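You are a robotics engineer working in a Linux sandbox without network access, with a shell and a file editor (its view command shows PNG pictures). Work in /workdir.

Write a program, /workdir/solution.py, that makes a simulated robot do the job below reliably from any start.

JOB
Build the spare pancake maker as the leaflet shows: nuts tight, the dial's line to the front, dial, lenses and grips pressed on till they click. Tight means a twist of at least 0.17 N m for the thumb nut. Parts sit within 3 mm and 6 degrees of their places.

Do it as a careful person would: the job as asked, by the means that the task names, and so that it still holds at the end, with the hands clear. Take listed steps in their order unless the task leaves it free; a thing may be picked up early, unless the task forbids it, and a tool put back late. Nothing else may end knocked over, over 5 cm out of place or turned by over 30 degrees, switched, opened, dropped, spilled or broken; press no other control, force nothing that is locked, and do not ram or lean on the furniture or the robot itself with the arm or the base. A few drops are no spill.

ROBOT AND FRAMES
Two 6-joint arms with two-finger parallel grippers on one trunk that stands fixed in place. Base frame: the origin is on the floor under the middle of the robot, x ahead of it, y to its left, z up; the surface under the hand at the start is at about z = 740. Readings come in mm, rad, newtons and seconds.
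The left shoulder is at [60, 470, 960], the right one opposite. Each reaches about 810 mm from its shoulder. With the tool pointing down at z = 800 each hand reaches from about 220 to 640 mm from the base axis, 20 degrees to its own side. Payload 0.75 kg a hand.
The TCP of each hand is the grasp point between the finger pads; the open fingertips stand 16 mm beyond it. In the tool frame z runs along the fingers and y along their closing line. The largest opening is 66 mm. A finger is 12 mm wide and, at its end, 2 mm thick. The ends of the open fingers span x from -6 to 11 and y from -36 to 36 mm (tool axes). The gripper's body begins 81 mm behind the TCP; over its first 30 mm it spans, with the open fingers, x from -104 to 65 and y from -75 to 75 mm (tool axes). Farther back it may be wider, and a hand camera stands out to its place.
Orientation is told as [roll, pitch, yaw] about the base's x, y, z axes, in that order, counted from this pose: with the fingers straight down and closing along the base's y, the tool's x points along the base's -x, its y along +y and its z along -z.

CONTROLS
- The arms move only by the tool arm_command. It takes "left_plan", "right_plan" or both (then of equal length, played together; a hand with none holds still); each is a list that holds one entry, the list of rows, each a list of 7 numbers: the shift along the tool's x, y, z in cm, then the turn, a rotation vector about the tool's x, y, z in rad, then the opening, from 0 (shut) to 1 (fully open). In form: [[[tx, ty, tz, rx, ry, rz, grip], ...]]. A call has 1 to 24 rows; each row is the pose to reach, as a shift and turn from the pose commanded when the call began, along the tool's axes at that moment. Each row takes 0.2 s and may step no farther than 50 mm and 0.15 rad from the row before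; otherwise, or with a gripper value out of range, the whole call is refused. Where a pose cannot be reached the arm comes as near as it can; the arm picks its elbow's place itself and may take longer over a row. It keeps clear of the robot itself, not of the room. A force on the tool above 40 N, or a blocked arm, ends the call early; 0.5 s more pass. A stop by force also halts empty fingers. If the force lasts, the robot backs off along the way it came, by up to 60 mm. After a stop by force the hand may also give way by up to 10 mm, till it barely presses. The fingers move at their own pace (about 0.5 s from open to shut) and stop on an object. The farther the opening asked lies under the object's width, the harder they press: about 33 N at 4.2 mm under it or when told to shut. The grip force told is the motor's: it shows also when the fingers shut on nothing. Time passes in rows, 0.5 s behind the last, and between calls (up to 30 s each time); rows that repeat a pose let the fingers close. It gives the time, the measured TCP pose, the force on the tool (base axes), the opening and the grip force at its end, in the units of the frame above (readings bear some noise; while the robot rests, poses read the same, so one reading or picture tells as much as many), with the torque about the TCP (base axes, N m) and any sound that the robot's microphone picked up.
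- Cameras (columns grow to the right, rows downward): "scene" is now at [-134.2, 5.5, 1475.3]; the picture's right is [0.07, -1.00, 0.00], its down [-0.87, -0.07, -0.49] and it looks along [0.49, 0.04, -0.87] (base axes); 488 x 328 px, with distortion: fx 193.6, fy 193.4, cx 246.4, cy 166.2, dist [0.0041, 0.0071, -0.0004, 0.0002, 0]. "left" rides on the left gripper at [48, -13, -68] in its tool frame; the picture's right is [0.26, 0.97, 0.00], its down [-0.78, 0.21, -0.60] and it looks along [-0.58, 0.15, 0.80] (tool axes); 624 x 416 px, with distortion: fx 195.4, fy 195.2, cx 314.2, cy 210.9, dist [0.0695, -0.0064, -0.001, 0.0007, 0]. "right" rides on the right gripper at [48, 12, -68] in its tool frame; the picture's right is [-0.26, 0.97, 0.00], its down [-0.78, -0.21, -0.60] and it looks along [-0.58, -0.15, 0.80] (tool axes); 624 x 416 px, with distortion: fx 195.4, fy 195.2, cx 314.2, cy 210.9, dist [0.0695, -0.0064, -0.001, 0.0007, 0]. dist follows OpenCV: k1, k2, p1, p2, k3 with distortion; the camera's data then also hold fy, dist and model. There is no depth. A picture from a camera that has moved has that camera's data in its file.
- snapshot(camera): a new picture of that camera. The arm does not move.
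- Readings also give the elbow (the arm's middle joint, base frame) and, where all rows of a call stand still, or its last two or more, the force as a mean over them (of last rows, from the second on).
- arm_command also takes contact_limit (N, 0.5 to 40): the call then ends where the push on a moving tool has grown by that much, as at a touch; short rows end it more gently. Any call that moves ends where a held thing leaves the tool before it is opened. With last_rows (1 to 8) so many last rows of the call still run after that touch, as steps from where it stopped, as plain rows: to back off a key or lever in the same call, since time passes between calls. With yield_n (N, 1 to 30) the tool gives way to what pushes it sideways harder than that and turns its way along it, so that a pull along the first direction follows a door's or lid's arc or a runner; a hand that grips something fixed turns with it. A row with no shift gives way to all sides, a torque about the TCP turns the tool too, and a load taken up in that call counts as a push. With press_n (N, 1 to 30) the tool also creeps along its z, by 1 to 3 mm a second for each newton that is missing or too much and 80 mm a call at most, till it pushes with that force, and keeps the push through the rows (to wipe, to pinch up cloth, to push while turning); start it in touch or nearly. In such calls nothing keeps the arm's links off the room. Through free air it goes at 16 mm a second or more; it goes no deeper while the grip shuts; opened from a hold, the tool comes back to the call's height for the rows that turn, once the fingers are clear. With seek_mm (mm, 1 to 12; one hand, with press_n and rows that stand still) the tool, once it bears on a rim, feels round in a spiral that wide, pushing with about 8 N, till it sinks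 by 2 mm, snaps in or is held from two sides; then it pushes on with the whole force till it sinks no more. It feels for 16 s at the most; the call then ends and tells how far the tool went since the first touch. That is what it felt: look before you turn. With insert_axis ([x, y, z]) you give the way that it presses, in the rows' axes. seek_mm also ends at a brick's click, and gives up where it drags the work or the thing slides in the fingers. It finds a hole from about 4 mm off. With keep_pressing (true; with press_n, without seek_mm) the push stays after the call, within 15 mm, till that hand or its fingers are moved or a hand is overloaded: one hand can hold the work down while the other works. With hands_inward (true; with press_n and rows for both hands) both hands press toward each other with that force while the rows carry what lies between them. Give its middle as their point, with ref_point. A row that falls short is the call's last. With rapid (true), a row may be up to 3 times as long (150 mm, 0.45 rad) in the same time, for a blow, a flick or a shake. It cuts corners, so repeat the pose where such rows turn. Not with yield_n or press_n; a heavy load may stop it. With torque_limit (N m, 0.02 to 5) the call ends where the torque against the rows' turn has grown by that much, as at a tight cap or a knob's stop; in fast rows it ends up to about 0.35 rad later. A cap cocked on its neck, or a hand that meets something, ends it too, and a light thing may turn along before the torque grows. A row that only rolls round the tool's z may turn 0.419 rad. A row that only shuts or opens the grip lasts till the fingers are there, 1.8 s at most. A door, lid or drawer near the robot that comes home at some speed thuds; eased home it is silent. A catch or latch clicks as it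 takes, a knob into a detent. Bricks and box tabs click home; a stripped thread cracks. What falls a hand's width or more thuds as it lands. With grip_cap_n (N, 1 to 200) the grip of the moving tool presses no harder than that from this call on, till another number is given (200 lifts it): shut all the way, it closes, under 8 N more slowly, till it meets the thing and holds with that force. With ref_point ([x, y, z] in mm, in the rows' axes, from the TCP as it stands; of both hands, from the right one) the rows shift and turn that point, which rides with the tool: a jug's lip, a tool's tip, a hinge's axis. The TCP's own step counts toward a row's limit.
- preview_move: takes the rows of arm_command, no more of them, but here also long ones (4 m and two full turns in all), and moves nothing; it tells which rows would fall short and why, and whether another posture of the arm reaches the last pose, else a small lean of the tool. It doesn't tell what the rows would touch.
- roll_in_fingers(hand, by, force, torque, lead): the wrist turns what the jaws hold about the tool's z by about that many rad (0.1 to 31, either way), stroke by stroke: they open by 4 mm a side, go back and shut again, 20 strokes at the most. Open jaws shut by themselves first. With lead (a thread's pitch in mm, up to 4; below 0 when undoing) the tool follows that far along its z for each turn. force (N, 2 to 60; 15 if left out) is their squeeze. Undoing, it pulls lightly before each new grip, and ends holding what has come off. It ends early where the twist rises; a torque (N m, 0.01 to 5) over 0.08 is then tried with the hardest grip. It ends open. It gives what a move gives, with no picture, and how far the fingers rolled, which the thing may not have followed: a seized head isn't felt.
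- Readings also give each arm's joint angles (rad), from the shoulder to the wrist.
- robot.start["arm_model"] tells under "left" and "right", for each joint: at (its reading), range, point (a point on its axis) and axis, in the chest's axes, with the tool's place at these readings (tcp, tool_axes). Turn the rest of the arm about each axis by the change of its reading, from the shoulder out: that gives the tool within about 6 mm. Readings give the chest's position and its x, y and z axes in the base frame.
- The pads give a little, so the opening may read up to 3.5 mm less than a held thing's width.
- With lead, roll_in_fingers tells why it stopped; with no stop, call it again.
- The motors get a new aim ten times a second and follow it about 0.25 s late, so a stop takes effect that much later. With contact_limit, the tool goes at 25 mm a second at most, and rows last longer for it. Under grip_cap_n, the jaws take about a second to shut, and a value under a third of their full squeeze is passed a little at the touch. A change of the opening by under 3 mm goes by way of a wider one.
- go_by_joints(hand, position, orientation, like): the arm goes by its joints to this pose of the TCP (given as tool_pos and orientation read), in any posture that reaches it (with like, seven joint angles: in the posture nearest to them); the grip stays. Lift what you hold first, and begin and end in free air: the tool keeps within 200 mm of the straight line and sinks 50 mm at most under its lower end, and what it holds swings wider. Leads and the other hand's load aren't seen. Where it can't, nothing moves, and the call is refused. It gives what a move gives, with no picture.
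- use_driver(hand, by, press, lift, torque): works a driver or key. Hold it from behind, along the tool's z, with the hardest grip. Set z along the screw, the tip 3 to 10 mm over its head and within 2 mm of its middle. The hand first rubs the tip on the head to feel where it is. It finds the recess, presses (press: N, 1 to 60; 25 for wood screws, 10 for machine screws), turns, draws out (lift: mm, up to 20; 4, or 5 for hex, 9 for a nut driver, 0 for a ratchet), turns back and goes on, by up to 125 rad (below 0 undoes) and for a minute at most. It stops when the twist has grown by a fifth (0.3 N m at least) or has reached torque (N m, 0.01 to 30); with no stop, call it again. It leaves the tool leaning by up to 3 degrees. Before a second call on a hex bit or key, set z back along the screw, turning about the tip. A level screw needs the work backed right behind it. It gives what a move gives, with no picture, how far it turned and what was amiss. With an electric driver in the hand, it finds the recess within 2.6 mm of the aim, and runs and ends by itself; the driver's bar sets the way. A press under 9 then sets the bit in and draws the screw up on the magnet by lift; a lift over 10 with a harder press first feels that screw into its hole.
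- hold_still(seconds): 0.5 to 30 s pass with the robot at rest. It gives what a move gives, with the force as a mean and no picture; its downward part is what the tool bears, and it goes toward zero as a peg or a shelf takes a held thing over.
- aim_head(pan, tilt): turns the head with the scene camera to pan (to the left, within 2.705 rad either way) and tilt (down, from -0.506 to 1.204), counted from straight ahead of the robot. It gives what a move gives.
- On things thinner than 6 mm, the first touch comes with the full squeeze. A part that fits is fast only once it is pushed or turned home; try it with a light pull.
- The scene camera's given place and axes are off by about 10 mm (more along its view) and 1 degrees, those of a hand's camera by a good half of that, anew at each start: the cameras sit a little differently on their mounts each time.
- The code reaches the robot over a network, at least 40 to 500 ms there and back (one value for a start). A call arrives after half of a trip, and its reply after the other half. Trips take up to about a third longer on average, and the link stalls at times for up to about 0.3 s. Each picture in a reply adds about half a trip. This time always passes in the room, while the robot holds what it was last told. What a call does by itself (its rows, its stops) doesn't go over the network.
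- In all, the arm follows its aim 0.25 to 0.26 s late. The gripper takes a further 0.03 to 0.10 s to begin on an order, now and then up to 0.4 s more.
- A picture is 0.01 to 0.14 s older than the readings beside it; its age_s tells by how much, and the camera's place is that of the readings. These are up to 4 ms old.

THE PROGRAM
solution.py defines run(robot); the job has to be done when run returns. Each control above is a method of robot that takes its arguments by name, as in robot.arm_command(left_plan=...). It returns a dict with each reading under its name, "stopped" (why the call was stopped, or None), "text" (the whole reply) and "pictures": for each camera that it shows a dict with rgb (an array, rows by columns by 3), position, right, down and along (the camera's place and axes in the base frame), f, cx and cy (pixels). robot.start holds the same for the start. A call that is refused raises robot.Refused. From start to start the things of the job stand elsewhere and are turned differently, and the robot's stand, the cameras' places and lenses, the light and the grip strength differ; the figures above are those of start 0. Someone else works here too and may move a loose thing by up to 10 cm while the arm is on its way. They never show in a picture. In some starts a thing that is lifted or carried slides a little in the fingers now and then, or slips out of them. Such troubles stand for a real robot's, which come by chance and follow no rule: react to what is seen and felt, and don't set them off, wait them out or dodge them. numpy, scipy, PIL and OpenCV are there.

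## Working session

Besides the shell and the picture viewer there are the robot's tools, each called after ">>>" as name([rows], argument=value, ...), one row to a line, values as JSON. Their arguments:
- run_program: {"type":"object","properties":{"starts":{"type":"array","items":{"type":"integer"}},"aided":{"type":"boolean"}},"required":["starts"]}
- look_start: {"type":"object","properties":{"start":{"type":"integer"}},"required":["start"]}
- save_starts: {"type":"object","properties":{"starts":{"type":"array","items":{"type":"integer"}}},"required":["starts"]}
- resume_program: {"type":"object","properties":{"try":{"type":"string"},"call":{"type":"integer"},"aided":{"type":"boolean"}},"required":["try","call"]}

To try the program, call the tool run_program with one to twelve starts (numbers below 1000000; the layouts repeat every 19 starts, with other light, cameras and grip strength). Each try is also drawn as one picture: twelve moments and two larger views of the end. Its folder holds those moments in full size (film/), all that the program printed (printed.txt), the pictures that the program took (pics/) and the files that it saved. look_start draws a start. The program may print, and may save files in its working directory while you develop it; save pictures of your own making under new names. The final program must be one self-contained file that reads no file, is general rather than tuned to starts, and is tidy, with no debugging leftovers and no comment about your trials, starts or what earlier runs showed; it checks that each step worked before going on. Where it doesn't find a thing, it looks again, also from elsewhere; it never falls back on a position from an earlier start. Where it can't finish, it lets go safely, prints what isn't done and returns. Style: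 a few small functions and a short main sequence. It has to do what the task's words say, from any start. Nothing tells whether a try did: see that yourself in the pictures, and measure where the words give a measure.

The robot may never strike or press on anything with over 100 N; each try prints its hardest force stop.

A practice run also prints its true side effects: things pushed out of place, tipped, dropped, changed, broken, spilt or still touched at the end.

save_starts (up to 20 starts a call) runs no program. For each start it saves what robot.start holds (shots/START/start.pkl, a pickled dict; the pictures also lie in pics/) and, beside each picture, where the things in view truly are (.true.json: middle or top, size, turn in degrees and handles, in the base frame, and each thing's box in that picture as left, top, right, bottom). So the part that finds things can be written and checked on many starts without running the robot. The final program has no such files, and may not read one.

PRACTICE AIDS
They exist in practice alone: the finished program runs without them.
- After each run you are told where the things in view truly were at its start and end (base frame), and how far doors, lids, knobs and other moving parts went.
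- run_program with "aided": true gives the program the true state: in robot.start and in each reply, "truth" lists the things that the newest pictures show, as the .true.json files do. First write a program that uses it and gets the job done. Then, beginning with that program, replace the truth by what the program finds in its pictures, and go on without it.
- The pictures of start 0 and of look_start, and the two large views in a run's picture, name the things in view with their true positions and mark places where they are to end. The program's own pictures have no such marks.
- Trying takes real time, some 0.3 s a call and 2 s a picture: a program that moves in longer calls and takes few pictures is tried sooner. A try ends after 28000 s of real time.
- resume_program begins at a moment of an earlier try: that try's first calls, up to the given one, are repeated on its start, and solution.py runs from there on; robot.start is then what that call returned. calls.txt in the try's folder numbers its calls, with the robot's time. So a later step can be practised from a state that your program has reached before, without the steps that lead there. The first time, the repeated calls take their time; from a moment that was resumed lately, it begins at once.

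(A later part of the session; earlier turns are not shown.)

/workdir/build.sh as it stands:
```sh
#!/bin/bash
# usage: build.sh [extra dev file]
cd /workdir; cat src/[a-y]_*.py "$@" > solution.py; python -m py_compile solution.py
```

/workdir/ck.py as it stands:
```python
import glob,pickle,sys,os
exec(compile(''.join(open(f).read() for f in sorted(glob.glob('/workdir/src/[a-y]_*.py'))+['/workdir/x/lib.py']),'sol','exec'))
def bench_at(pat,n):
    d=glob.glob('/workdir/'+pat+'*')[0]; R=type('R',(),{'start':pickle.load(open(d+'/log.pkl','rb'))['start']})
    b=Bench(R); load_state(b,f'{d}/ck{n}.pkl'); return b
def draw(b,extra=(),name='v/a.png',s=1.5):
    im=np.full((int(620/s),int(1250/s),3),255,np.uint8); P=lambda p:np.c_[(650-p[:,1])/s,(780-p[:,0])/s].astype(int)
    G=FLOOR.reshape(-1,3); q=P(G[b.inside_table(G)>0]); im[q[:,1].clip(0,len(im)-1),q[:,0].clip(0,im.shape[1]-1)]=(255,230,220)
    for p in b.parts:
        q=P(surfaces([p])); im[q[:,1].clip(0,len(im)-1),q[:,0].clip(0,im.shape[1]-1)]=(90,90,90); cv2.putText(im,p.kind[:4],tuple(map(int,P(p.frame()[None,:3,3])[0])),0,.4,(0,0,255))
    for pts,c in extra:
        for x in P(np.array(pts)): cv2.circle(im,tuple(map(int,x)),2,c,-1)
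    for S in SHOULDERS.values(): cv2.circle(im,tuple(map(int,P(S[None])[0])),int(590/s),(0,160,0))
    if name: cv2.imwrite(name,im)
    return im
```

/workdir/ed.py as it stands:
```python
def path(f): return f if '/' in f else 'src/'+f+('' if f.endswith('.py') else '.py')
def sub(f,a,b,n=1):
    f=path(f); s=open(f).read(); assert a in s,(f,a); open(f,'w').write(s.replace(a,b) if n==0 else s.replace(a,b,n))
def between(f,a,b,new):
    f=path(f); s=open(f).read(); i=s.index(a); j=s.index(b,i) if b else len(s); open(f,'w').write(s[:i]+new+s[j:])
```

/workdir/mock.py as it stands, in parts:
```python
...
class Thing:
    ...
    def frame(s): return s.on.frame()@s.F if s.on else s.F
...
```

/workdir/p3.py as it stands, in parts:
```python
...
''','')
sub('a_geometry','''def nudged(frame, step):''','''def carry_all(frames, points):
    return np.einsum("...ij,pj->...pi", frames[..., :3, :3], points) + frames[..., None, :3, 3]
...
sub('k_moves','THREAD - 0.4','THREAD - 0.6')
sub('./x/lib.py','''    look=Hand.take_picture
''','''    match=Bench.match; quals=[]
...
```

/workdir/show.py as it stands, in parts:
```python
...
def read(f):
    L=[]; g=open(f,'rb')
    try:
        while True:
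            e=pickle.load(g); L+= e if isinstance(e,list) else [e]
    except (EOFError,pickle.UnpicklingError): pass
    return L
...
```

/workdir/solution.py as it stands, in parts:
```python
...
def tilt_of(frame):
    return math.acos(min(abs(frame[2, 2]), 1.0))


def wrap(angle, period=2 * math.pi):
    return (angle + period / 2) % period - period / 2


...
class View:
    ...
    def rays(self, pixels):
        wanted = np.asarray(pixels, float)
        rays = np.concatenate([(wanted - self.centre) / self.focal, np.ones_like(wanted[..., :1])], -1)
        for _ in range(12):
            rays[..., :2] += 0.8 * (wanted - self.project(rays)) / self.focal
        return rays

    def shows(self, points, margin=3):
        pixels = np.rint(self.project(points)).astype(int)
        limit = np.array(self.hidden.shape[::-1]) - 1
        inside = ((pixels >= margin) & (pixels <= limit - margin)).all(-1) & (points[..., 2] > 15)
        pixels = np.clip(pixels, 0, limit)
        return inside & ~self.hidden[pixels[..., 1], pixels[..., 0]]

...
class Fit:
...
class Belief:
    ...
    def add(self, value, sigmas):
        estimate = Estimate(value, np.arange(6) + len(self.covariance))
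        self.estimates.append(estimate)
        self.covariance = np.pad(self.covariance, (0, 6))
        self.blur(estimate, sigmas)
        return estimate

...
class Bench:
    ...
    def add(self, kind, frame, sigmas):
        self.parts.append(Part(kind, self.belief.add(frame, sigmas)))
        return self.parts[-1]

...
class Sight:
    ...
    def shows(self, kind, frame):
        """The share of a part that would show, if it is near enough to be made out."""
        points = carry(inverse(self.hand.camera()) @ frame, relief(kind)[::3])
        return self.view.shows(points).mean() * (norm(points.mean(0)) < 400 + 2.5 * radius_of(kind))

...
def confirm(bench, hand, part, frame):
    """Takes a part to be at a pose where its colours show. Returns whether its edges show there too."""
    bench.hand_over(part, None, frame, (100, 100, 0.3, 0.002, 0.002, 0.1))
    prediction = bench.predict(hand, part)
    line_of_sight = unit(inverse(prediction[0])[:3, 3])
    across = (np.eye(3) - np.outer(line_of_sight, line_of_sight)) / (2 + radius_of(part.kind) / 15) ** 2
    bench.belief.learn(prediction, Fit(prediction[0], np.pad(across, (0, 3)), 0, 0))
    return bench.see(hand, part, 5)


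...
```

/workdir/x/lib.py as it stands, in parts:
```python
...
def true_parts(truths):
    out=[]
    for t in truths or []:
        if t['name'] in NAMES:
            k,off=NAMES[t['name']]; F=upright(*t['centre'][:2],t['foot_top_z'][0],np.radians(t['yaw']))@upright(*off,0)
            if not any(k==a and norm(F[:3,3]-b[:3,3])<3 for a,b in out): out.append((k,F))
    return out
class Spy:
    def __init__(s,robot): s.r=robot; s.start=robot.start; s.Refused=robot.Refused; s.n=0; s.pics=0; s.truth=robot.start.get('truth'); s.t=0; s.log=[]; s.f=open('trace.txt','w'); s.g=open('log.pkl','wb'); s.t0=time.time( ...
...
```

```bash
cd /workdir; cat src/d_vision.py src/f_world.py; cat x/lib.py
```

```text
# ---------------------------------------------------------------- matching models to a picture

LEEWAY = (0.9, 0.9, 0.5, 0.002, 0.002, 0.004)
FEWEST_EDGES = 6


class View:
    """A picture with its lens. Points and poses are given in the camera's frame."""

    def __init__(self, picture, hidden=None):
        self.rgb = cv2.GaussianBlur(picture["rgb"].astype(np.float32), (0, 0), 0.6)
        self.focal = np.array([picture["f"], picture["fy"]])
        self.centre = np.array([picture["cx"], picture["cy"]])
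        self.distortion = np.array(picture["dist"], float)
        self.told = pose(picture["position"], np.array([picture[k] for k in ("right", "down", "along")]).T)
        self.told[:3, :3] = turn(turn_vector(self.told))
        self.hidden = np.zeros(self.rgb.shape[:2], bool) if hidden is None else hidden

    def project(self, points):
        flat = np.clip(points[..., :2] / np.maximum(points[..., 2:], 1.0), -2.2, 2.2)
        x, y = flat[..., 0], flat[..., 1]
        k1, k2, p1, p2, k3 = self.distortion
        r = x * x + y * y
        gain = 1 + r * (k1 + r * (k2 + r * k3))
        bent = np.stack([x * gain + 2 * p1 * x * y + p2 * (r + 2 * x * x),
                         y * gain + p1 * (r + 2 * y * y) + 2 * p2 * x * y], -1)
        return bent * self.focal + self.centre

    def rays(self, pixels):
        wanted = np.asarray(pixels, float)
        rays = np.concatenate([(wanted - self.centre) / self.focal, np.ones_like(wanted[..., :1])], -1)
        for _ in range(12):
            rays[..., :2] += 0.8 * (wanted - self.project(rays)) / self.focal
        return rays

    def shows(self, points, margin=3):
        pixels = np.rint(self.project(points)).astype(int)
        limit = np.array(self.hidden.shape[::-1]) - 1
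        inside = ((pixels >= margin) & (pixels <= limit - margin)).all(-1) & (points[..., 2] > 15)
        pixels = np.clip(pixels, 0, limit)
        return inside & ~self.hidden[pixels[..., 1], pixels[..., 0]]

    def colours(self, pixels, image=None):
        return cv2.remap(self.rgb if image is None else image, pixels.astype(np.float32), None, cv2.INTER_LINEAR,
                         borderMode=cv2.BORDER_REPLICATE)


class Outline:
    """The visible edges of a body, each with the steps in colour to expect across it, with either side in shadow."""

    def __init__(self, view, solids, frame, others=()):
        edges = np.vstack([solid.edges(inverse(frame)[:3, 3]) for solid in solids])
        bodies, points = [(solids, frame), *others], carry(frame, edges[:, :3])
        index = np.flatnonzero(view.shows(points))
        index = index[first_hit(bodies, np.zeros(3), points[index])[0] > 1 - 0.5 / norm(points[index])]
        points, tangents = points[index], edges[index, 3:] @ frame[:3, :3].T
        across = np.cross(points, tangents)
        aside = unit(across) * norm(points)[:, None] * 0.003
        _, colour, face = (np.split(hits, 2) for hits in first_hit(bodies, np.zeros(3), np.vstack([points + aside, points - aside])))
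        step = colour[0] - colour[1]
        shiny = np.isnan(step).any(1)
        keep = (norm(across) > 0.3 * norm(points)) & (face[0] != face[1]) & (shiny | (norm(np.nan_to_num(step)) > 30))
        self.view, self.points, self.shiny = view, edges[index[keep], :3], shiny[keep]
        self.steps = unit(np.nan_to_num([a * colour[0][keep] - b * colour[1][keep] for a, b in ((1, 1), (1, 2), (2, 1))]))
        self.slack = np.maximum(0.9, 0.55 * view.focal[0] / norm(points[keep]))
        pixels = view.project(points[keep])
        self.tangent = unit(view.project(points[keep] + 0.1 * tangents[keep]) - pixels)
        self.normal = self.tangent[:, ::-1] * (-1, 1)
        self.normal *= np.sign(((view.project((points + aside)[keep]) - pixels) * self.normal).sum(1))[:, None]

    def pixels(self, frame):
        return self.view.project(carry(frame, self.points))

    def motion(self, frame):
        """How the edge pixels move with the six small steps of the body: edges x 2 x 6."""
        sizes = np.array([0.01] * 3 + [1e-4] * 3)
        moved = np.stack([self.pixels(nudged(frame, step)) for step in np.diag(sizes)], -1)
        return (moved - self.pixels(frame)[..., None]) / sizes

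    def response(self, change, some=slice(None)):
        """How well changes in colour (edges x places x 3) agree with the expected steps."""
        along = (change @ self.steps[:, some].transpose(1, 2, 0).astype(np.float32)).max(-1)
        return np.where(self.shiny[some, None], 0.8 * norm(change), along)

    def match(self, frame, reach):
        """For each edge point: how far along its normal the picture's edge lies, and how clear it is (0 to 1)."""
        offsets = np.arange(-reach - 1.5, reach + 1.6, 0.5)
        spots = self.pixels(frame)[:, None] + offsets[:, None] * self.normal[:, None]
        profile = sum(self.view.colours(spots + k * self.tangent[:, None]) for k in (-1, 0, 1)) / 3
        strength, offsets = self.response(profile[:, 2:] - profile[:, :-2]), offsets[1:-1]
        before, middle, after = strength[:, :-2], strength[:, 1:-1], strength[:, 2:]
        peaks = np.where((middle >= before) & (middle > after) & (middle > 0), middle, 0)
        best = (np.sqrt(peaks) * np.exp(-0.5 * (offsets[1:-1] / reach) ** 2)).argmax(1)
        a, b, c, peak = (values[np.arange(len(best)), best] for values in (before, middle, after, peaks))
        fine = np.clip(0.5 * (a - c) / np.minimum(a - 2 * b + c, -1e-6), -1, 1)
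        light = profile.mean((1, 2))
        return offsets[1:-1][best] + 0.5 * fine, np.clip((peak - 3) / (2 + 0.08 * light), 0, 1)

    def likely_steps(self, frame, spread, count):
        """The best few of many poses drawn from the covariance, as steps from the frame."""
        steps = np.random.default_rng(0).normal(size=(3000, 6)) @ np.linalg.cholesky(1.5 * spread).T
        steps[0] = 0
        some = np.unique(np.linspace(0, len(self.points) - 1, 160).astype(int))
        shifts = self.motion(frame)[some] @ steps.T
        blur = np.clip(shifts.std(2).mean() / 6, 0.8, 2.5)
        soft = cv2.GaussianBlur(self.view.rgb, (0, 0), blur)
        spots, normal = self.pixels(frame)[some, None] + shifts.transpose(0, 2, 1), self.normal[some, None] * blur
        change = self.view.colours(spots + normal, soft) - self.view.colours(spots - normal, soft)
        order, chosen = np.argsort(-np.tanh(self.response(change, some) / 50).sum(0)), []
        for k in order[:200]:
            if len(chosen) < count and all(np.abs(shifts[..., k] - shifts[..., j]).mean() > blur for j in chosen):
                chosen.append(k)
        return steps[chosen]


@dataclass
class Fit:
    frame: np.ndarray
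    information: np.ndarray
    quality: float
    edges: int


def refine(view, solids, start, expected, spread, others):
    """Pulls the model's edges onto the picture's, held near the expected pose by the covariance."""
    frame, stiffness, information, quality = start, np.linalg.inv(spread), np.zeros((6, 6)), 0.0
    for number, reach in enumerate((4, 3, 2.5, 2, 1.5, 1.5)):
        if number in (0, 3):
            outline = Outline(view, solids, frame, others)
        if len(outline.points) < FEWEST_EDGES:
            return Fit(frame, np.zeros((6, 6)), 0.0, 0)
        offset, clear = outline.match(frame, reach)
        slope = (outline.motion(frame) * outline.normal[..., None]).sum(1)
        step, drift = np.zeros(6), step_between(expected, frame)
        for _ in range(4):
            weight = clear / (1 + ((offset - slope @ step) / (0.35 * reach)) ** 2) ** 2
            weight *= 4 / (1 + len(weight) / 100)
            information = (slope.T * weight) @ slope
            step = np.linalg.solve(information + stiffness, slope.T @ (weight * offset) - stiffness @ drift)
        frame = nudged(frame, step)
        quality = np.mean(np.sqrt(clear) * np.exp(-((offset - slope @ step) / outline.slack) ** 2))
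    return Fit(frame, information, quality, len(outline.points))


def fit(view, solids, expected, spread, others=(), tries=3):
    """Finds a body in the picture, given its expected pose and the covariance of that pose.
    It is sought a little more widely than that, so that a wrong belief does not confirm itself."""
    outline, wide = Outline(view, solids, expected, others), spread + np.diag(np.square(LEEWAY))
    if len(outline.points) < FEWEST_EDGES:
        return Fit(expected, np.zeros((6, 6)), 0.0, 0)
    fits = [refine(view, solids, nudged(expected, step), expected, wide, others)
            for step in outline.likely_steps(expected, wide, tries)]
    best = max(fits, key=lambda found: found.quality)
    unsure = np.linalg.inv(np.linalg.inv(wide) + best.information / 100)
    fits = [refine(view, solids, nudged(best.frame, step), expected, wide, others)
            for step in outline.likely_steps(best.frame, unsure, 1)]
    best = max([best, *fits], key=lambda found: found.quality)
    pull = (best.information + np.linalg.inv(wide)) @ step_between(expected, best.frame)
    best.frame = nudged(expected, np.linalg.solve(best.information + np.linalg.inv(spread), pull))
    return best


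# ---------------------------------------------------------------- what is known: one Kalman filter over arms and parts

class Belief:
    """One Gaussian over the small errors of several estimates."""

    def __init__(self):
        self.covariance, self.estimates = np.zeros((0, 0)), []

    def add(self, value, sigmas):
        estimate = Estimate(value, np.arange(6) + len(self.covariance))
        self.estimates.append(estimate)
        self.covariance = np.pad(self.covariance, (0, 6))
        self.blur(estimate, sigmas)
        return estimate

    def forget(self, estimate):
        kept = np.delete(np.arange(len(self.covariance)), estimate.slots)
        self.covariance = self.covariance[np.ix_(kept, kept)]
        self.estimates.remove(estimate)
        for number, other in enumerate(self.estimates):
            other.slots = np.arange(6) + 6 * number

    def scale(self, estimate, matrix):
        """Maps the error of an estimate by a matrix."""
        self.covariance[estimate.slots] = matrix @ self.covariance[estimate.slots]
        self.covariance[:, estimate.slots] = self.covariance[:, estimate.slots] @ matrix.T

    def blur(self, estimate, sigmas, keep=1.0, axes=np.eye(6)):
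        """Keeps a share of what is known about an estimate and adds new doubt along the axes."""
        self.scale(estimate, keep * np.eye(6))
        self.covariance[np.ix_(estimate.slots, estimate.slots)] += axes * np.square(sigmas) @ axes.T

    def predict(self, function, estimates):
        """A pose that depends on some estimates, and its covariance with all errors and with itself."""
        expected, slopes = function(), np.zeros((6, len(self.covariance)))
        for estimate in estimates:
            value = estimate.value
            for slot, step in zip(estimate.slots, 1e-4 * np.eye(6)):
                estimate.move(step)
                slopes[:, slot] = step_between(expected, function()) / 1e-4
                estimate.value = value
        cross = self.covariance @ slopes.T
        return expected, cross, slopes @ cross + np.diag([1e-4] * 3 + [1e-8] * 3)

    def learn(self, prediction, found):
        expected, cross, spread = prediction
        gain = cross @ np.linalg.inv(spread)
        correction = gain @ step_between(expected, found.frame)
        for estimate in self.estimates:
            estimate.move(correction[estimate.slots])
        left = np.linalg.inv(np.linalg.inv(spread) + found.information)
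        self.covariance -= gain @ (spread - left) @ gain.T
        self.covariance = (self.covariance + self.covariance.T) / 2


@dataclass(eq=False)
class Estimate:
    """A pose, or six numbers."""
    value: np.ndarray
    slots: np.ndarray

    def move(self, step):
        self.value = nudged(self.value, step) if self.value.ndim == 2 else self.value + step


def finger_mask(view, mount, opening):
    mask = np.zeros(view.hidden.shape, np.uint8)
    mask[-80:] = 1
    for side, points in itertools.product(SIDES, (WEDGE + KNUCKLE[:1], KNUCKLE)):
        pixels = view.project(carry(inverse(mount), on_finger(points, side, opening)))
        cv2.fillConvexPoly(mask, cv2.convexHull(np.rint(pixels).astype(np.int32)), 1)
    return cv2.dilate(mask, np.ones((7, 7), np.uint8)) > 0

import re, pickle, time, os, traceback, zlib
np.set_printoptions(suppress=True,linewidth=200,precision=1)
START=int(os.getcwd().split('start')[-1].split('_')[0]) if 'start' in os.getcwd() else 0
NAMES={'pancake maker housing':('housing',(0,32)),'thermostat':('thermostat',(0,-3.5)),'heat fuse':('fuse',(0,0)),'control cover':('cover',(0,0)),'heat shield':('shield',(0,0)),'insulator':('insulator',(0,0)),'heating element':('element',(0,12.5)),'hot plate':('plate',(0,0)),'heat dial':('dial',(0,0)),'red lens':('red lens',(0,0)),'green lens':('green lens',(0,0)),'thumb nut':('nut',(0,0)),'handle grip':('grip',(0,0))}
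def true_parts(truths):
    out=[]
    for t in truths or []:
        if t['name'] in NAMES:
            k,off=NAMES[t['name']]; F=upright(*t['centre'][:2],t['foot_top_z'][0],np.radians(t['yaw']))@upright(*off,0)
            if not any(k==a and norm(F[:3,3]-b[:3,3])<3 for a,b in out): out.append((k,F))
    return out
class Spy:
    def __init__(s,robot): s.r=robot; s.start=robot.start; s.Refused=robot.Refused; s.n=0; s.pics=0; s.truth=robot.start.get('truth'); s.t=0; s.log=[]; s.f=open('trace.txt','w'); s.g=open('log.pkl','wb'); s.t0=time.time()
    def say(s,*a): print(re.sub(' +',' ',' '.join(map(str,[f'[{s.n} p{s.pics} {s.t:.0f}s]',*a])).replace('np.float64','').replace('array','')),file=s.f,flush=True)
    def keep(s,**k): pickle.dump(k,s.g); s.g.flush()
    def __getattr__(s,name):
        def call(**k):
            r=getattr(s.r,name)(**k); s.n+=1; s.t=r.get('t',s.t)
            if name=='snapshot': s.pics+=1; s.truth=r.get('truth'); s.pic=r['pictures'][k['camera']]
            odd=[l for l in r['text'].split('\n') if not l.startswith(('left_','right_','t:','chest','head','left joints','right joints'))]
            if odd and name!='snapshot': s.say('  <',name,odd,r['stopped'])
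            return r
        return call
def rel_truth(spy,kind,near=None):
    T=true_parts(spy.truth); H=[F for k,F in T if k=='housing']
    tl=[t['tilt'] for t in spy.truth or [] if NAMES.get(t['name'],('',))[0]==kind]
    R=[((inverse(H[0])@F)[:3,3],round(math.degrees(yaw_of(inverse(H[0])@F))),t) for (k,F),t in zip([x for x in T if x[0]==kind],tl)] if H else []
    return min(R,key=lambda r:norm(r[0]-near)) if R and near is not None else R
def instrument(spy):
    global fit
    fit0=fit; last=[None]
    def fit2(view,solids,expected,spread,*a,**k):
        f=fit0(view,solids,expected,spread,*a,**k); last[0]=(expected,spread,f); return f
    fit=fit2
    see=Bench.see
    def see2(b,hand,part,*a,**k):
        others=[(o.kind,inverse(hand.camera())@o.frame()) for o in b.parts if o is not part and norm(o.frame()[:2,3]-part.frame()[:2,3])<200]
        ok=see(b,hand,part,*a,**k); e,s,f=last[0]; d=step_between(e,f.frame)
        if b.table_edges is not None: spy.say('  see',part.kind,'ok' if ok else 'NO',f'q={f.quality:.2f} n={f.edges} chi={d@np.linalg.solve(s,d):.0f}',d[:3],np.degrees(d[3:]))
        spy.keep(tag='see',pic=hand.view.number,h=hand.side,kind=part.kind,frame=f.frame,pred=e,spread=s,q=f.quality,ok=ok,mount=hand.mount.value,opening=hand.opening,others=others,held=isinstance(part.carrier,Holder),cam=hand.camera(),on=type(part.carrier).__name__)
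        return ok
    Bench.see=see2
    match=Bench.match; quals=[]
    def match2(b,*a,**k): r=match(b,*a,**k); quals.append(round(float(r[1].quality),2)); return r
    Bench.match=match2; sh=Bench.see_held
    def sh2(b,holder):
        quals.clear(); sh(b,holder); n=len(holder.hands); spy.say('  held',quals,'SLID' if np.mean(quals[n:2*n])>np.mean(quals[:n])+.035 else '')
    Bench.see_held=sh2
    look=Hand.take_picture
    def look2(h):
        look(h); h.view.number=spy.pics; spy.keep(tag='pic',pic=spy.pics,h=h.side,data=dict(spy.pic,rgb=cv2.imencode('.png',spy.pic['rgb'])[1]),truth=spy.truth,joints=h.joints,opening=h.opening)
    Hand.take_picture=look2
    move=Holder.move
    def move2(a,*legs,**k):
        old=[(h.joints.copy(),h.bias.copy()) for h in a.hands]; move(a,*legs,**k)
        for h,(q,bias),goal in zip(a.hands,old,np.reshape(legs[-1][0],(-1,len(a.hands),6))[-1]):
            spy.keep(tag='move',h=h.side,q=q,goal=goal,after=h.joints.copy(),bias=bias,n=spy.n,learn=k.get('learn',True),held=a.held and a.held.kind,aim=h.aim,pair=len(a.hands)>1)
    Holder.move=move2
    settle=Holder.settle
    def settle2(h,tool,point=PINCH,*r,**k):
        m=h.miss(tool,point); n0=spy.n; settle(h,tool,point,*r,**k); n=h.miss(tool,point); spy.say('    settle',spy.n-n0,m[:3],'->',n[:3],np.degrees(n[3:]),'bias',*[x.bias*1000 for x in h.hands])
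    Holder.settle=settle2
    tap=Holder.tap
    def tap2(h,tool,point,depth):
        tap(h,tool,point,depth); spy.say('    TAP',h.miss(tool,point)[:3])
    Holder.tap=tap2
    press=Arm.press
    def press2(h,force,point):
        a=carry(h.frame(),point); press(h,force,point); spy.say('    press',force,carry(h.frame(),point)-a,'h',where(h),h.opening)
    Arm.press=press2
    def where(h):
        H=spy.bench.named('housing'); F=inverse(H.frame())@h.held.frame(); return F[:3,3],round(math.degrees(yaw_of(F)),1),round(math.degrees(tilt_of(F)),1)
    G=globals()
    def wrapf(name,after=None):
        f=G[name]
        def g(*a,**k):
            big=name in('fit_part','relay','drag')
            spy.say('==' if big else ' -',name,*[(x.part.kind,x.hand.side,round(float(x.cost),1),x.part.frame()[:3,3],'->',x.goal.reshape(-1,4,4)[-1][:3,3],'lean',round(math.degrees(tilt_of(x.grasp)))) for y in a for x in (y if isinstance(y,list) else [y]) if isinstance(x,Plan) and big]); r=f(*a,**k)
            if after: after(*a)
            return r
        G[name]=g
    def fitted(b,plans,step):
        plan=plans[0]; p=plan.part.place.value; t=rel_truth(spy,plan.part.kind,step.seat[:3,3]); d=step_between(step.seat,p)
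        spy.say('FINAL',step.kind,d[:3],np.degrees(d[3:]),'truth',t,f'wall {time.time()-spy.t0:.0f} cpu {time.process_time():.0f}')
    def viewed(b,h,step,*a):
        if h.held: w=where(h); spy.say('   at',*w,'truth',rel_truth(spy,step.kind,w[0]))
    def picked(b,*P):
        for p in P: spy.say('   in hand',step_between(inverse(p.grasp),inverse(p.hand.frame())@p.part.frame())*(1,1,1,57,57,57),p.hand.opening)
    wrapf('fit_part',fitted); wrapf('relay'); wrapf('drag',lambda b,p:spy.say('dragged',p.part.frame()[:3,3],math.degrees(yaw_of(p.part.frame())),p.goal[-1][:3,3],math.degrees(yaw_of(p.goal[0])),math.degrees(yaw_of(p.goal[-1]))))
    wrapf('grasp',lambda b,p:spy.say('   opening',p.hand.opening)); wrapf('pick',picked); wrapf('put_down'); wrapf('overlook'); wrapf('lower'); wrapf('let_go'); wrapf('check_view',viewed); wrapf('park')
    init=Bench.__init__
    def init2(b,robot): init(b,robot); spy.bench=b
    Bench.__init__=init2
    adv=advance
    def adv2(b,steps):
        save_state(spy,b); spy.say('#### CALL',spy.n,'step',LEAFLET.index(steps[0]),steps[0].kind); return adv(b,steps)
    G['advance']=adv2
    suc=succeeds
    def suc2(action,b):
        def act(b):
            try: action(b)
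            except (Trouble,b.robot.Refused,ValueError,LookupError) as t:
                spy.say('!!!! TROUBLE',t,[f.name for f in traceback.extract_tb(t.__traceback__) if not f.name.endswith('2') and f.name not in('g','act')]); spy.troubles.append(str(t))
                spy.say('    truth',[(x['name'],x['centre'],x['tilt']) for x in spy.truth or [] if x['tilt']>4])
                if len(spy.troubles)>MAXT or sum('not found' in x for x in spy.troubles)>0 and action is work: raise SystemError('too many troubles')
                raise
        return suc(act,b)
    G['succeeds']=suc2; spy.troubles=[]
    roll=Arm.roll
    def roll2(h,angle,*a,**k):
        try: roll(h,angle,*a,**k)
        finally: spy.say('    roll',f'{angle:.2f} q6={h.joints[5]:.2f} twist={h.twist:.2f} defl={(h.aim-h.joints)[5]*10.4:.2f}',h.opening,k)
    Arm.roll=roll2
    def nutsay(tag,b,nut):
        T=[F for k,F in true_parts(spy.truth) if k=='housing']
        spy.say(tag,nut.tight,rel_truth(spy,'nut',nut.step.seat[:3,3]),'est',nut.place.value[:3,3],'housing',T and (T[0][:3,3],round(math.degrees(yaw_of(T[0])))),round(math.degrees(yaw_of(nut.carrier.frame())),1))
    wrapf('wind_back',lambda b,h,nut:nutsay('  NUT',b,nut)); wrapf('screw_down',lambda b,nut:nutsay('FINAL screw',b,nut)); wrapf('find_again',lambda b,s,H:spy.say('find_again',H.lost,H.frame()[:3,3]))
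    ado=adopt
    def ado2(b,s,k,F,*c):
        n=len(b.parts); ado(b,s,k,F,*c)
        if len(b.parts)>n: spy.say('found',k,b.parts[n].frame()[:3,3],round(math.degrees(yaw_of(b.parts[n].frame()))))
    G['adopt']=ado2
def save_state(spy,b):
    if any(isinstance(p.carrier,Holder) for p in b.parts): return
    E=b.belief.estimates; ix=lambda e:[i for i,x in enumerate(E) if x is e][0]
    car=lambda c:None if c is None else ('h',b.hands.index(c)) if isinstance(c,Hand) else ('p',b.parts.index(c))
    H=[{k:(('E',ix(v)) if isinstance(v,Estimate) else v) for k,v in vars(h).items() if k not in('robot','belief','view','held','hands')} for h in b.hands]
    P=[(p.kind,ix(p.place),car(p.carrier),{k:(v if k!='step' or not v else LEAFLET.index(v)) for k,v in vars(p).items() if k not in('kind','place','carrier')}) for p in b.parts]
    pickle.dump(dict(cov=b.belief.covariance,E=[(e.value,e.slots) for e in E],H=H,P=P,edges=b.table_edges,n=spy.n,pics=spy.pics),open(f'ck{spy.n}.pkl','wb'))
def load_state(b,path):
    S=pickle.load(open(path,'rb')); b.belief.covariance=S['cov']; E=b.belief.estimates=[Estimate(*e) for e in S['E']]; b.table_edges=S['edges']
    for h,d in zip(b.hands,S['H']):
        for k,v in d.items(): setattr(h,k,E[v[1]] if isinstance(v,tuple) and v[0]=='E' else v)
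    b.parts=[Part(k,E[i]) for k,i,c,d in S['P']]
    for p,(k,i,c,d) in zip(b.parts,S['P']):
        p.carrier=None if c is None else b.hands[c[1]] if c[0]=='h' else b.parts[c[1]]; vars(p).update(d)
        if p.step is not None: p.step=LEAFLET[p.step]
        if d.get('seat') is not None: p.step=min([s for s in LEAFLET if s.kind==p.kind],key=lambda s:norm(s.seat[:3,3]-p.seat[:3,3]))
    return S
main=run
FIRST=0
MAXT=6
to_do0=to_do
def to_do(bench): return [s for s in to_do0(bench) if LEAFLET.index(s)>=FIRST]
def run(robot):
    spy=Spy(robot); instrument(spy); G=globals(); spy.keep(tag='start',start=read_first(RESUME[0]) if RESUME else robot.start)
    if RESUME:
        if 'pictures' not in robot.start or 'left' not in robot.start['pictures'] or 'right' not in robot.start['pictures']:
            spy.start=read_first(RESUME[0])
        def sv(b): S=load_state(b,f'/workdir/runs/{RESUME[0]}/ck{RESUME[1]}.pkl'); spy.n,spy.pics=S['n'],S['pics']
        G['survey']=sv
    try: tweak(spy,G); main(spy)
    except Exception as e: spy.say(traceback.format_exc()); print('CRASH',repr(e)[:200])
    spy.say('END',f'wall {time.time()-spy.t0:.0f} cpu {time.process_time():.0f}')
def read_first(run): return pickle.load(open(f'/workdir/runs/{run}/log.pkl','rb'))['start']
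RESUME=None
def tweak(spy,G): pass
```

```bash
cd /workdir; export OMP_NUM_THREADS=1; ./build.sh; python - <<'E'
import ast,re
s=open('solution.py').read(); t=ast.parse(s)
names=set()
for n in ast.walk(t):
    if isinstance(n,(ast.FunctionDef,ast.ClassDef)): names.add(n.name)
    if isinstance(n,ast.Name) and isinstance(n.ctx,ast.Store) and n.id.isupper(): names.add(n.id)
    if isinstance(n,ast.Attribute) and isinstance(n.ctx,ast.Store): names.add(n.attr)
    if isinstance(n,ast.AnnAssign): names.add(n.target.id)
    if isinstance(n,(ast.Import,ast.ImportFrom)):
        for a in n.names: names.add(a.asname or a.name)
loads=set(n.id for n in ast.walk(t) if isinstance(n,ast.Name) and isinstance(n.ctx,ast.Load))|set(n.attr for n in ast.walk(t) if isinstance(n,ast.Attribute) and isinstance(n.ctx,ast.Load))
print(sorted(names-loads))
for f in ast.walk(t):
    if isinstance(f,ast.FunctionDef):
        L=set(n.id for n in ast.walk(f) if isinstance(n,ast.Name) and isinstance(n.ctx,ast.Load))
        S=set(n.id for n in ast.walk(f) if isinstance(n,ast.Name) and isinstance(n.ctx,ast.Store))|set(a.arg for a in f.args.args)
        u=S-L-{'_','self'}
        if u: print(f.name,u)
print(max(len(l) for l in s.split('\n')), sum(len(l)>125 for l in s.split('\n')))
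E
grep -n "\.rays(\|tilt_of\|\.edges\b" solution.py; cat t20.py | head -50
```

```text
['run', 'tilt_of']
edges {'eye'}
edges {'eye'}
toward {'point'}
135 12
91:def tilt_of(frame):
246:        edges = self.solid.edges(carry(inverse(self.frame), eye))
399:        edges = np.vstack([solid.edges(inverse(frame)[:3, 3]) for solid in solids])
"""planner only. args: starts (n>=19 -> layout n%19 with random disturbances)"""
from ck import *
import time
from tools import load,truth
EDGE=[235,205,240,238,245,255,258,250,235,278,205,275,245,243,250,280,295,298,205]
def sim(n):
    L=n%19; rng=np.random.default_rng(n); b=Bench(type('R',(),{'start':load(L)})); out=[]; G=advance.__globals__; t=time.time()
    for k,F in true_parts(truth(L)):
        b.add(k,F,[1]*6)
        if k=='element': b.add('rest',shifted(F,-20*UP),[1]*6)
    b.table_edges=ConvexHull(np.vstack([[(x,y) for x in (EDGE[L],600) for y in (-520,560)],surfaces(b.parts)[:,:2]])).equations
    def free(F,r,me):
        P=cKDTree(surfaces([p for p in b.parts if p is not me])[:,:2])
        for k in range(500):
            A=shifted(F,(*polar(rng.uniform(.3,1)*r,rng.uniform(0,360)),0))@upright(0,0,0,rng.uniform(-.4,.4)); pts=carry(A,relief(me.kind)[::3])
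            if P.query(pts[:,:2])[0].min()>25 and b.inside_table(pts).min()>0: return A
        return F
    for k in missing(b).elements(): p=b.add(k,upright(380,-250),[1]*6); p.place.value=free(p.frame(),130,p)
    if n>=19:
        for h in b.hands: h.offsets.value=rng.normal(0,0.025,6)
        for p in rng.choice([p for p in b.parts if p.kind not in('rest','element')],3,replace=False): p.place.value=free(p.frame(),100,p)
    def rel(b,r):
        if r.cost>4*HARD: raise Trouble('reach')
        r.part.carrier=None; r.part.place.value=r.goal; out.append(f'R{r.part.kind[:2]}{min(r.cost,99):.0f}'+'^'*int(r.goal[2,3]>750))
    def dr(b,p): p.part.place.value=nudged(p.goal[-1],rng.normal(0,1,6)*(4,4,0,0,0,.06)); out.append(f'D{p.part.kind[:2].upper()}{min(p.cost,99):.0f}')
    def fp(b,P,st): p=P[0].part; p.carrier=b.named('housing'); p.place.value=st.seat; p.step=st; out.append(f'{st.kind[:2]}{max(x.cost for x in P):.0f}')
    def sd(b,nut): c=screw_plan(b,nut).cost; nut.tight=c<HARD; out.append(f'S{min(c,99):.0f}')
    G.update(relay=rel,drag=dr,fit_part=fp,screw_down=sd); A=b.attempts
    while to_do(b) and A[to_do(b)[0]]<7:
        A[to_do(b)[0]]+=1
        try: advance(b,to_do(b))
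        except Trouble as e: out.append('!'+str(e)[:12])
    print(n,'FAIL' if to_do(b) else 'ok',' '.join(out),f'{time.time()-t:.0f}s',flush=True)
    if to_do(b): draw(b,name=f'v/fail{n}.png',s=2)
for n in map(int,sys.argv[1:]): sim(n)
```

```bash
cd /workdir; export OMP_NUM_THREADS=1; cat > p8.py <<'E'
from ed import *
between('d_vision','    def rays(self, pixels):','    def shows(self, points','')
sub('d_vision','def __init__(self, picture, hidden=None):','def __init__(self, picture):')
sub('d_vision','np.zeros(self.rgb.shape[:2], bool) if hidden is None else hidden','np.zeros(self.rgb.shape[:2], bool)')
sub('d_vision','    quality: float\n    edges: int\n','    quality: float\n')
sub('d_vision','np.zeros((6, 6)), 0.0, 0)','np.zeros((6, 6)), 0.0)',0)
sub('d_vision','Fit(frame, information, quality, len(outline.points))','Fit(frame, information, quality)')
sub('j_find','np.pad(across, (0, 3)), 0, 0))','np.pad(across, (0, 3)), 0.0))')
between('a_geometry','def tilt_of(','def wrap(','')
sub('./x/lib.py',' n={f.edges}','')
sub('./x/lib.py','def true_parts(','def tilt_of(frame): return math.acos(min(abs(frame[2, 2]), 1.0))\ndef true_parts(')
E
python p8.py; ./build.sh; awk 'length>122{print FILENAME":"FNR": "$0}' src/*.py; grep -n "^# -----" -B3 solution.py | head -70; cat ck.py | head -20; head -12 mock.py
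```

```text
src/c_parts.py:14: KNUCKLE = [(x, y, z) for y in (3, 24) for x, z in ((16, -34), (23.5, -43), (27.5, -54), (26, -66), (-27, -57), (-27, -85))]
src/d_vision.py:53:         _, colour, face = (np.split(hits, 2) for hits in first_hit(bodies, np.zeros(3), np.vstack([points + aside, points - aside])))
src/e_arm.py:155:     return list(np.transpose([np.interp(np.linspace(0, clock[-1], count), clock, column) for column in np.transpose(points)]))
src/e_arm.py:169:         fine = {arm: resampled([commands[arm][-1], *np.clip(corners, LOWEST - 0.07, HIGHEST + 0.07)], 4 * len(corners) + 1)
src/e_arm.py:175:         plans = {arm.side + "_plan": [[arm.row(command) for command in own[first:first + 24]]] for arm, own in commands.items()}
src/g_hand.py:37:         play({hand: hand.course([(postures[:, k], pace) for postures, pace in legs]) for k, hand in enumerate(self.hands)})
src/g_hand.py:72:             if norm(miss[:2]) < within and abs(miss[2]) < max(within, 1) and norm(miss[3:] * (40, 40, lever)) < max(within, 1):
src/g_hand.py:234:         prediction, built_in = self.predict(hand, part), [other for other in self.parts if other.step and other.carrier is part]
src/g_hand.py:235:         solids = MODELS[part.kind] + [Placed(solid, other.place.value) for other in built_in for solid in MODELS[other.kind]]
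src/i_plan.py:45:     "housing": Hold(4.5, 32, [(*polar(93, degrees), degrees) for degrees in (*range(-60, 21, 20), *range(70, 201, 26))], 1),
src/i_plan.py:113:     return np.array([pose((x, y, hold.height), about_z(math.radians(degrees + flip)) @ about_y(lean) @ DOWN) @ pose(-PINCH)
src/i_plan.py:114:                      for (x, y, degrees), flip, lean in itertools.product(hold.spots, (-90, 90), np.arange(-7, 8) * 0.12)])
src/i_plan.py:130:         bad_luck = sum(np.exp(-(((tools - mishap)[..., :2, :] / (0.5, 0.5, 0.3, 30)) ** 2).sum((-1, -2))) for mishap in hand.mishaps)
src/i_plan.py:186:     return best_plan(bench, part, step.seat @ turns(HOLDS[part.kind].symmetry), pick_costs(bench, part)[..., None] + onward)
src/i_plan.py:221:     room = cKDTree(surfaces([other for other in bench.parts if not movable(other) and other is not part])[:, :2]).query(grid[:, :2])[0]
src/i_plan.py:225:     on_plate = carry(plate.frame(), [(x, y, 5) for x in range(-50, 51, 25) for y in range(-50, 51, 25) if abs(x * y) < 2000])
src/i_plan.py:252:     "housing": np.array([(0, 0, 96), *[(x, y, 25) for x in (-35, 0, 35) for y in (-100, -137)], *[(*at, 15) for at in STUDS]]),
src/i_plan.py:277:         yaws[:, k + 1] = yaws[:, k] - (shift * np.conj(lever * np.exp(1j * yaws[:, k]))).imag / (abs(lever) ** 2 + spread ** 2)
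src/i_plan.py:313:     for own, other in itertools.product(covered("housing", sites).swapaxes(0, 1), covered("plate", ends).swapaxes(0, 1)[:3]):
src/i_plan.py:323:         fetching = stretch_costs(np.array([part.frame() for part in bench.loose(step.kind)]), np.zeros((1, 3))).min((1, 2))
src/i_plan.py:339:     blocked = np.array([in_the_way(cKDTree(surfaces([other])[:, :2]), covered(part.kind, ways[order])) for other in others])
src/j_find.py:41:         return np.where(self.view.shows(points)[..., None], self.view.colours(self.view.project(points), self.image), np.nan)
src/k_moves.py:16:         if other not in holder.hands and other.grip and abs(other.frame()[1, 3]) < 380 + 0.5 * abs(tool[1, 3]) * same_side:
src/k_moves.py:23:     cruise = max([part.frame()[2, 3] + height_of(part.kind) for part in bench.parts if part is not holder.held] + [TABLE]) + 18
src/k_moves.py:280:     bench.hand_over(part, bench.named("housing"), part.frame() @ inverse(seat) @ step.seat, (0.8, 0.8, 1.0, 0.02, 0.02, 0.02))
src/m_main.py:131:     return [step for step in LEAFLET if not bench.built_in(step) or step.finish == "screw" and not bench.built_in(step).tight]
28-    """A move was stopped before its end."""
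29-
30-
31:# ---------------------------------------------------------------- poses
--
104-    return radius * math.cos(math.radians(degrees)), radius * math.sin(math.radians(degrees))
105-
106-
107:# ---------------------------------------------------------------- solids: their edges, and where rays enter them
--
277-            colour[nearer] = np.where(on_top[nearer], 1.0, 0.6)[:, None] * solid.colour
278-    return depth, colour, face
279-
280:# ---------------------------------------------------------------- the parts; x to the right, y to the back, z up
--
341-    "rest": [box(METAL, 76, 128, 0, 3), *[box(METAL, 7, 128, 3, 20, (34.5 * s, 0)) for s in SIDES]],
342-}
343-
344:# ---------------------------------------------------------------- matching models to a picture
--
496-
497-
498-
499:# ---------------------------------------------------------------- the arm: kinematics and motion
--
679-
680-
681-
682:# ---------------------------------------------------------------- what is known: one Kalman filter over arms and parts
--
753-    return cv2.dilate(mask, np.ones((7, 7), np.uint8)) > 0
754-
755-
756:# ---------------------------------------------------------------- a hand with its camera, and the parts that it sees
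--
1031-        hand.view.hidden = finger_mask(hand.view, hand.mount.value, hand.opening)
1032-
1033-
1034:# ---------------------------------------------------------------- the leaflet, and how each part is held
--
1089-}
1090-
1091-
1092:# ---------------------------------------------------------------- choosing grasps and places
--
1277-    return min(plans, key=lambda plan: plan.cost)
1278-
1279-
1280:# ---------------------------------------------------------------- dragging the big parts to where the arms reach them
--
1388-    return drag_plan(bench, plate, lambda ends: 2 * pair_costs(ends), carrying)
1389-
1390-
1391:# ---------------------------------------------------------------- finding the parts by their colours
--
1573-    return sight
1574-
1575-
1576:# ---------------------------------------------------------------- taking, carrying and setting down
--
1755-    bench.track(hand, part)
1756-
1757-
1758:# ---------------------------------------------------------------- fitting a part
--
1861-        bench.see(holder.hands[0], part, 2, 25)
1862-
1863-
1864:# ---------------------------------------------------------------- screwing a nut down
--
import glob,pickle,sys,os
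exec(compile(''.join(open(f).read() for f in sorted(glob.glob('/workdir/src/[a-y]_*.py'))+['/workdir/x/lib.py']),'sol','exec'))
def bench_at(pat,n):
    d=glob.glob('/workdir/'+pat+'*')[0]; R=type('R',(),{'start':pickle.load(open(d+'/log.pkl','rb'))['start']})
    b=Bench(R); load_state(b,f'{d}/ck{n}.pkl'); return b
def draw(b,extra=(),name='v/a.png',s=1.5):
    im=np.full((int(620/s),int(1250/s),3),255,np.uint8); P=lambda p:np.c_[(650-p[:,1])/s,(780-p[:,0])/s].astype(int)
    G=FLOOR.reshape(-1,3); q=P(G[b.inside_table(G)>0]); im[q[:,1].clip(0,len(im)-1),q[:,0].clip(0,im.shape[1]-1)]=(255,230,220)
    for p in b.parts:
        q=P(surfaces([p])); im[q[:,1].clip(0,len(im)-1),q[:,0].clip(0,im.shape[1]-1)]=(90,90,90); cv2.putText(im,p.kind[:4],tuple(map(int,P(p.frame()[None,:3,3])[0])),0,.4,(0,0,255))
    for pts,c in extra:
        for x in P(np.array(pts)): cv2.circle(im,tuple(map(int,x)),2,c,-1)
    for S in SHOULDERS.values(): cv2.circle(im,tuple(map(int,P(S[None])[0])),int(590/s),(0,160,0))
    if name: cv2.imwrite(name,im)
    return im
"""Offline fake robot. usage: python mock.py START [FIRST=n] [event ...]; events: move:kind:nth_picture_near  slip:kind[:mm of travel]  slide:kind"""
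import sys,os,pickle,json,glob,subprocess
N=int(sys.argv[1]); ARGS=sys.argv[2:]
sys.path.insert(0,'/workdir'); from tools import load,truth
START0,TRUTH=load(N),truth(N)
d=f'/workdir/mock/m_start{N}_{"_".join(ARGS).replace(":","-").replace(" ","")}'; os.makedirs(d,exist_ok=True); os.chdir(d)
exec(compile(''.join(open(f).read() for f in sorted(glob.glob('/workdir/src/[a-y]_*.py'))+['/workdir/x/lib.py']),'sol','exec'))
EDGE=[235,205,240,238,245,255,258,250,235,278,205,275,245,243,250,280,295,298,205]
rng=np.random.default_rng(N)
class Thing:
    def __init__(s,kind,F): s.kind,s.F,s.on,s.by,s.step,s.tw=kind,F,None,[],None,0
    def frame(s): return s.on.frame()@s.F if s.on else s.F
```

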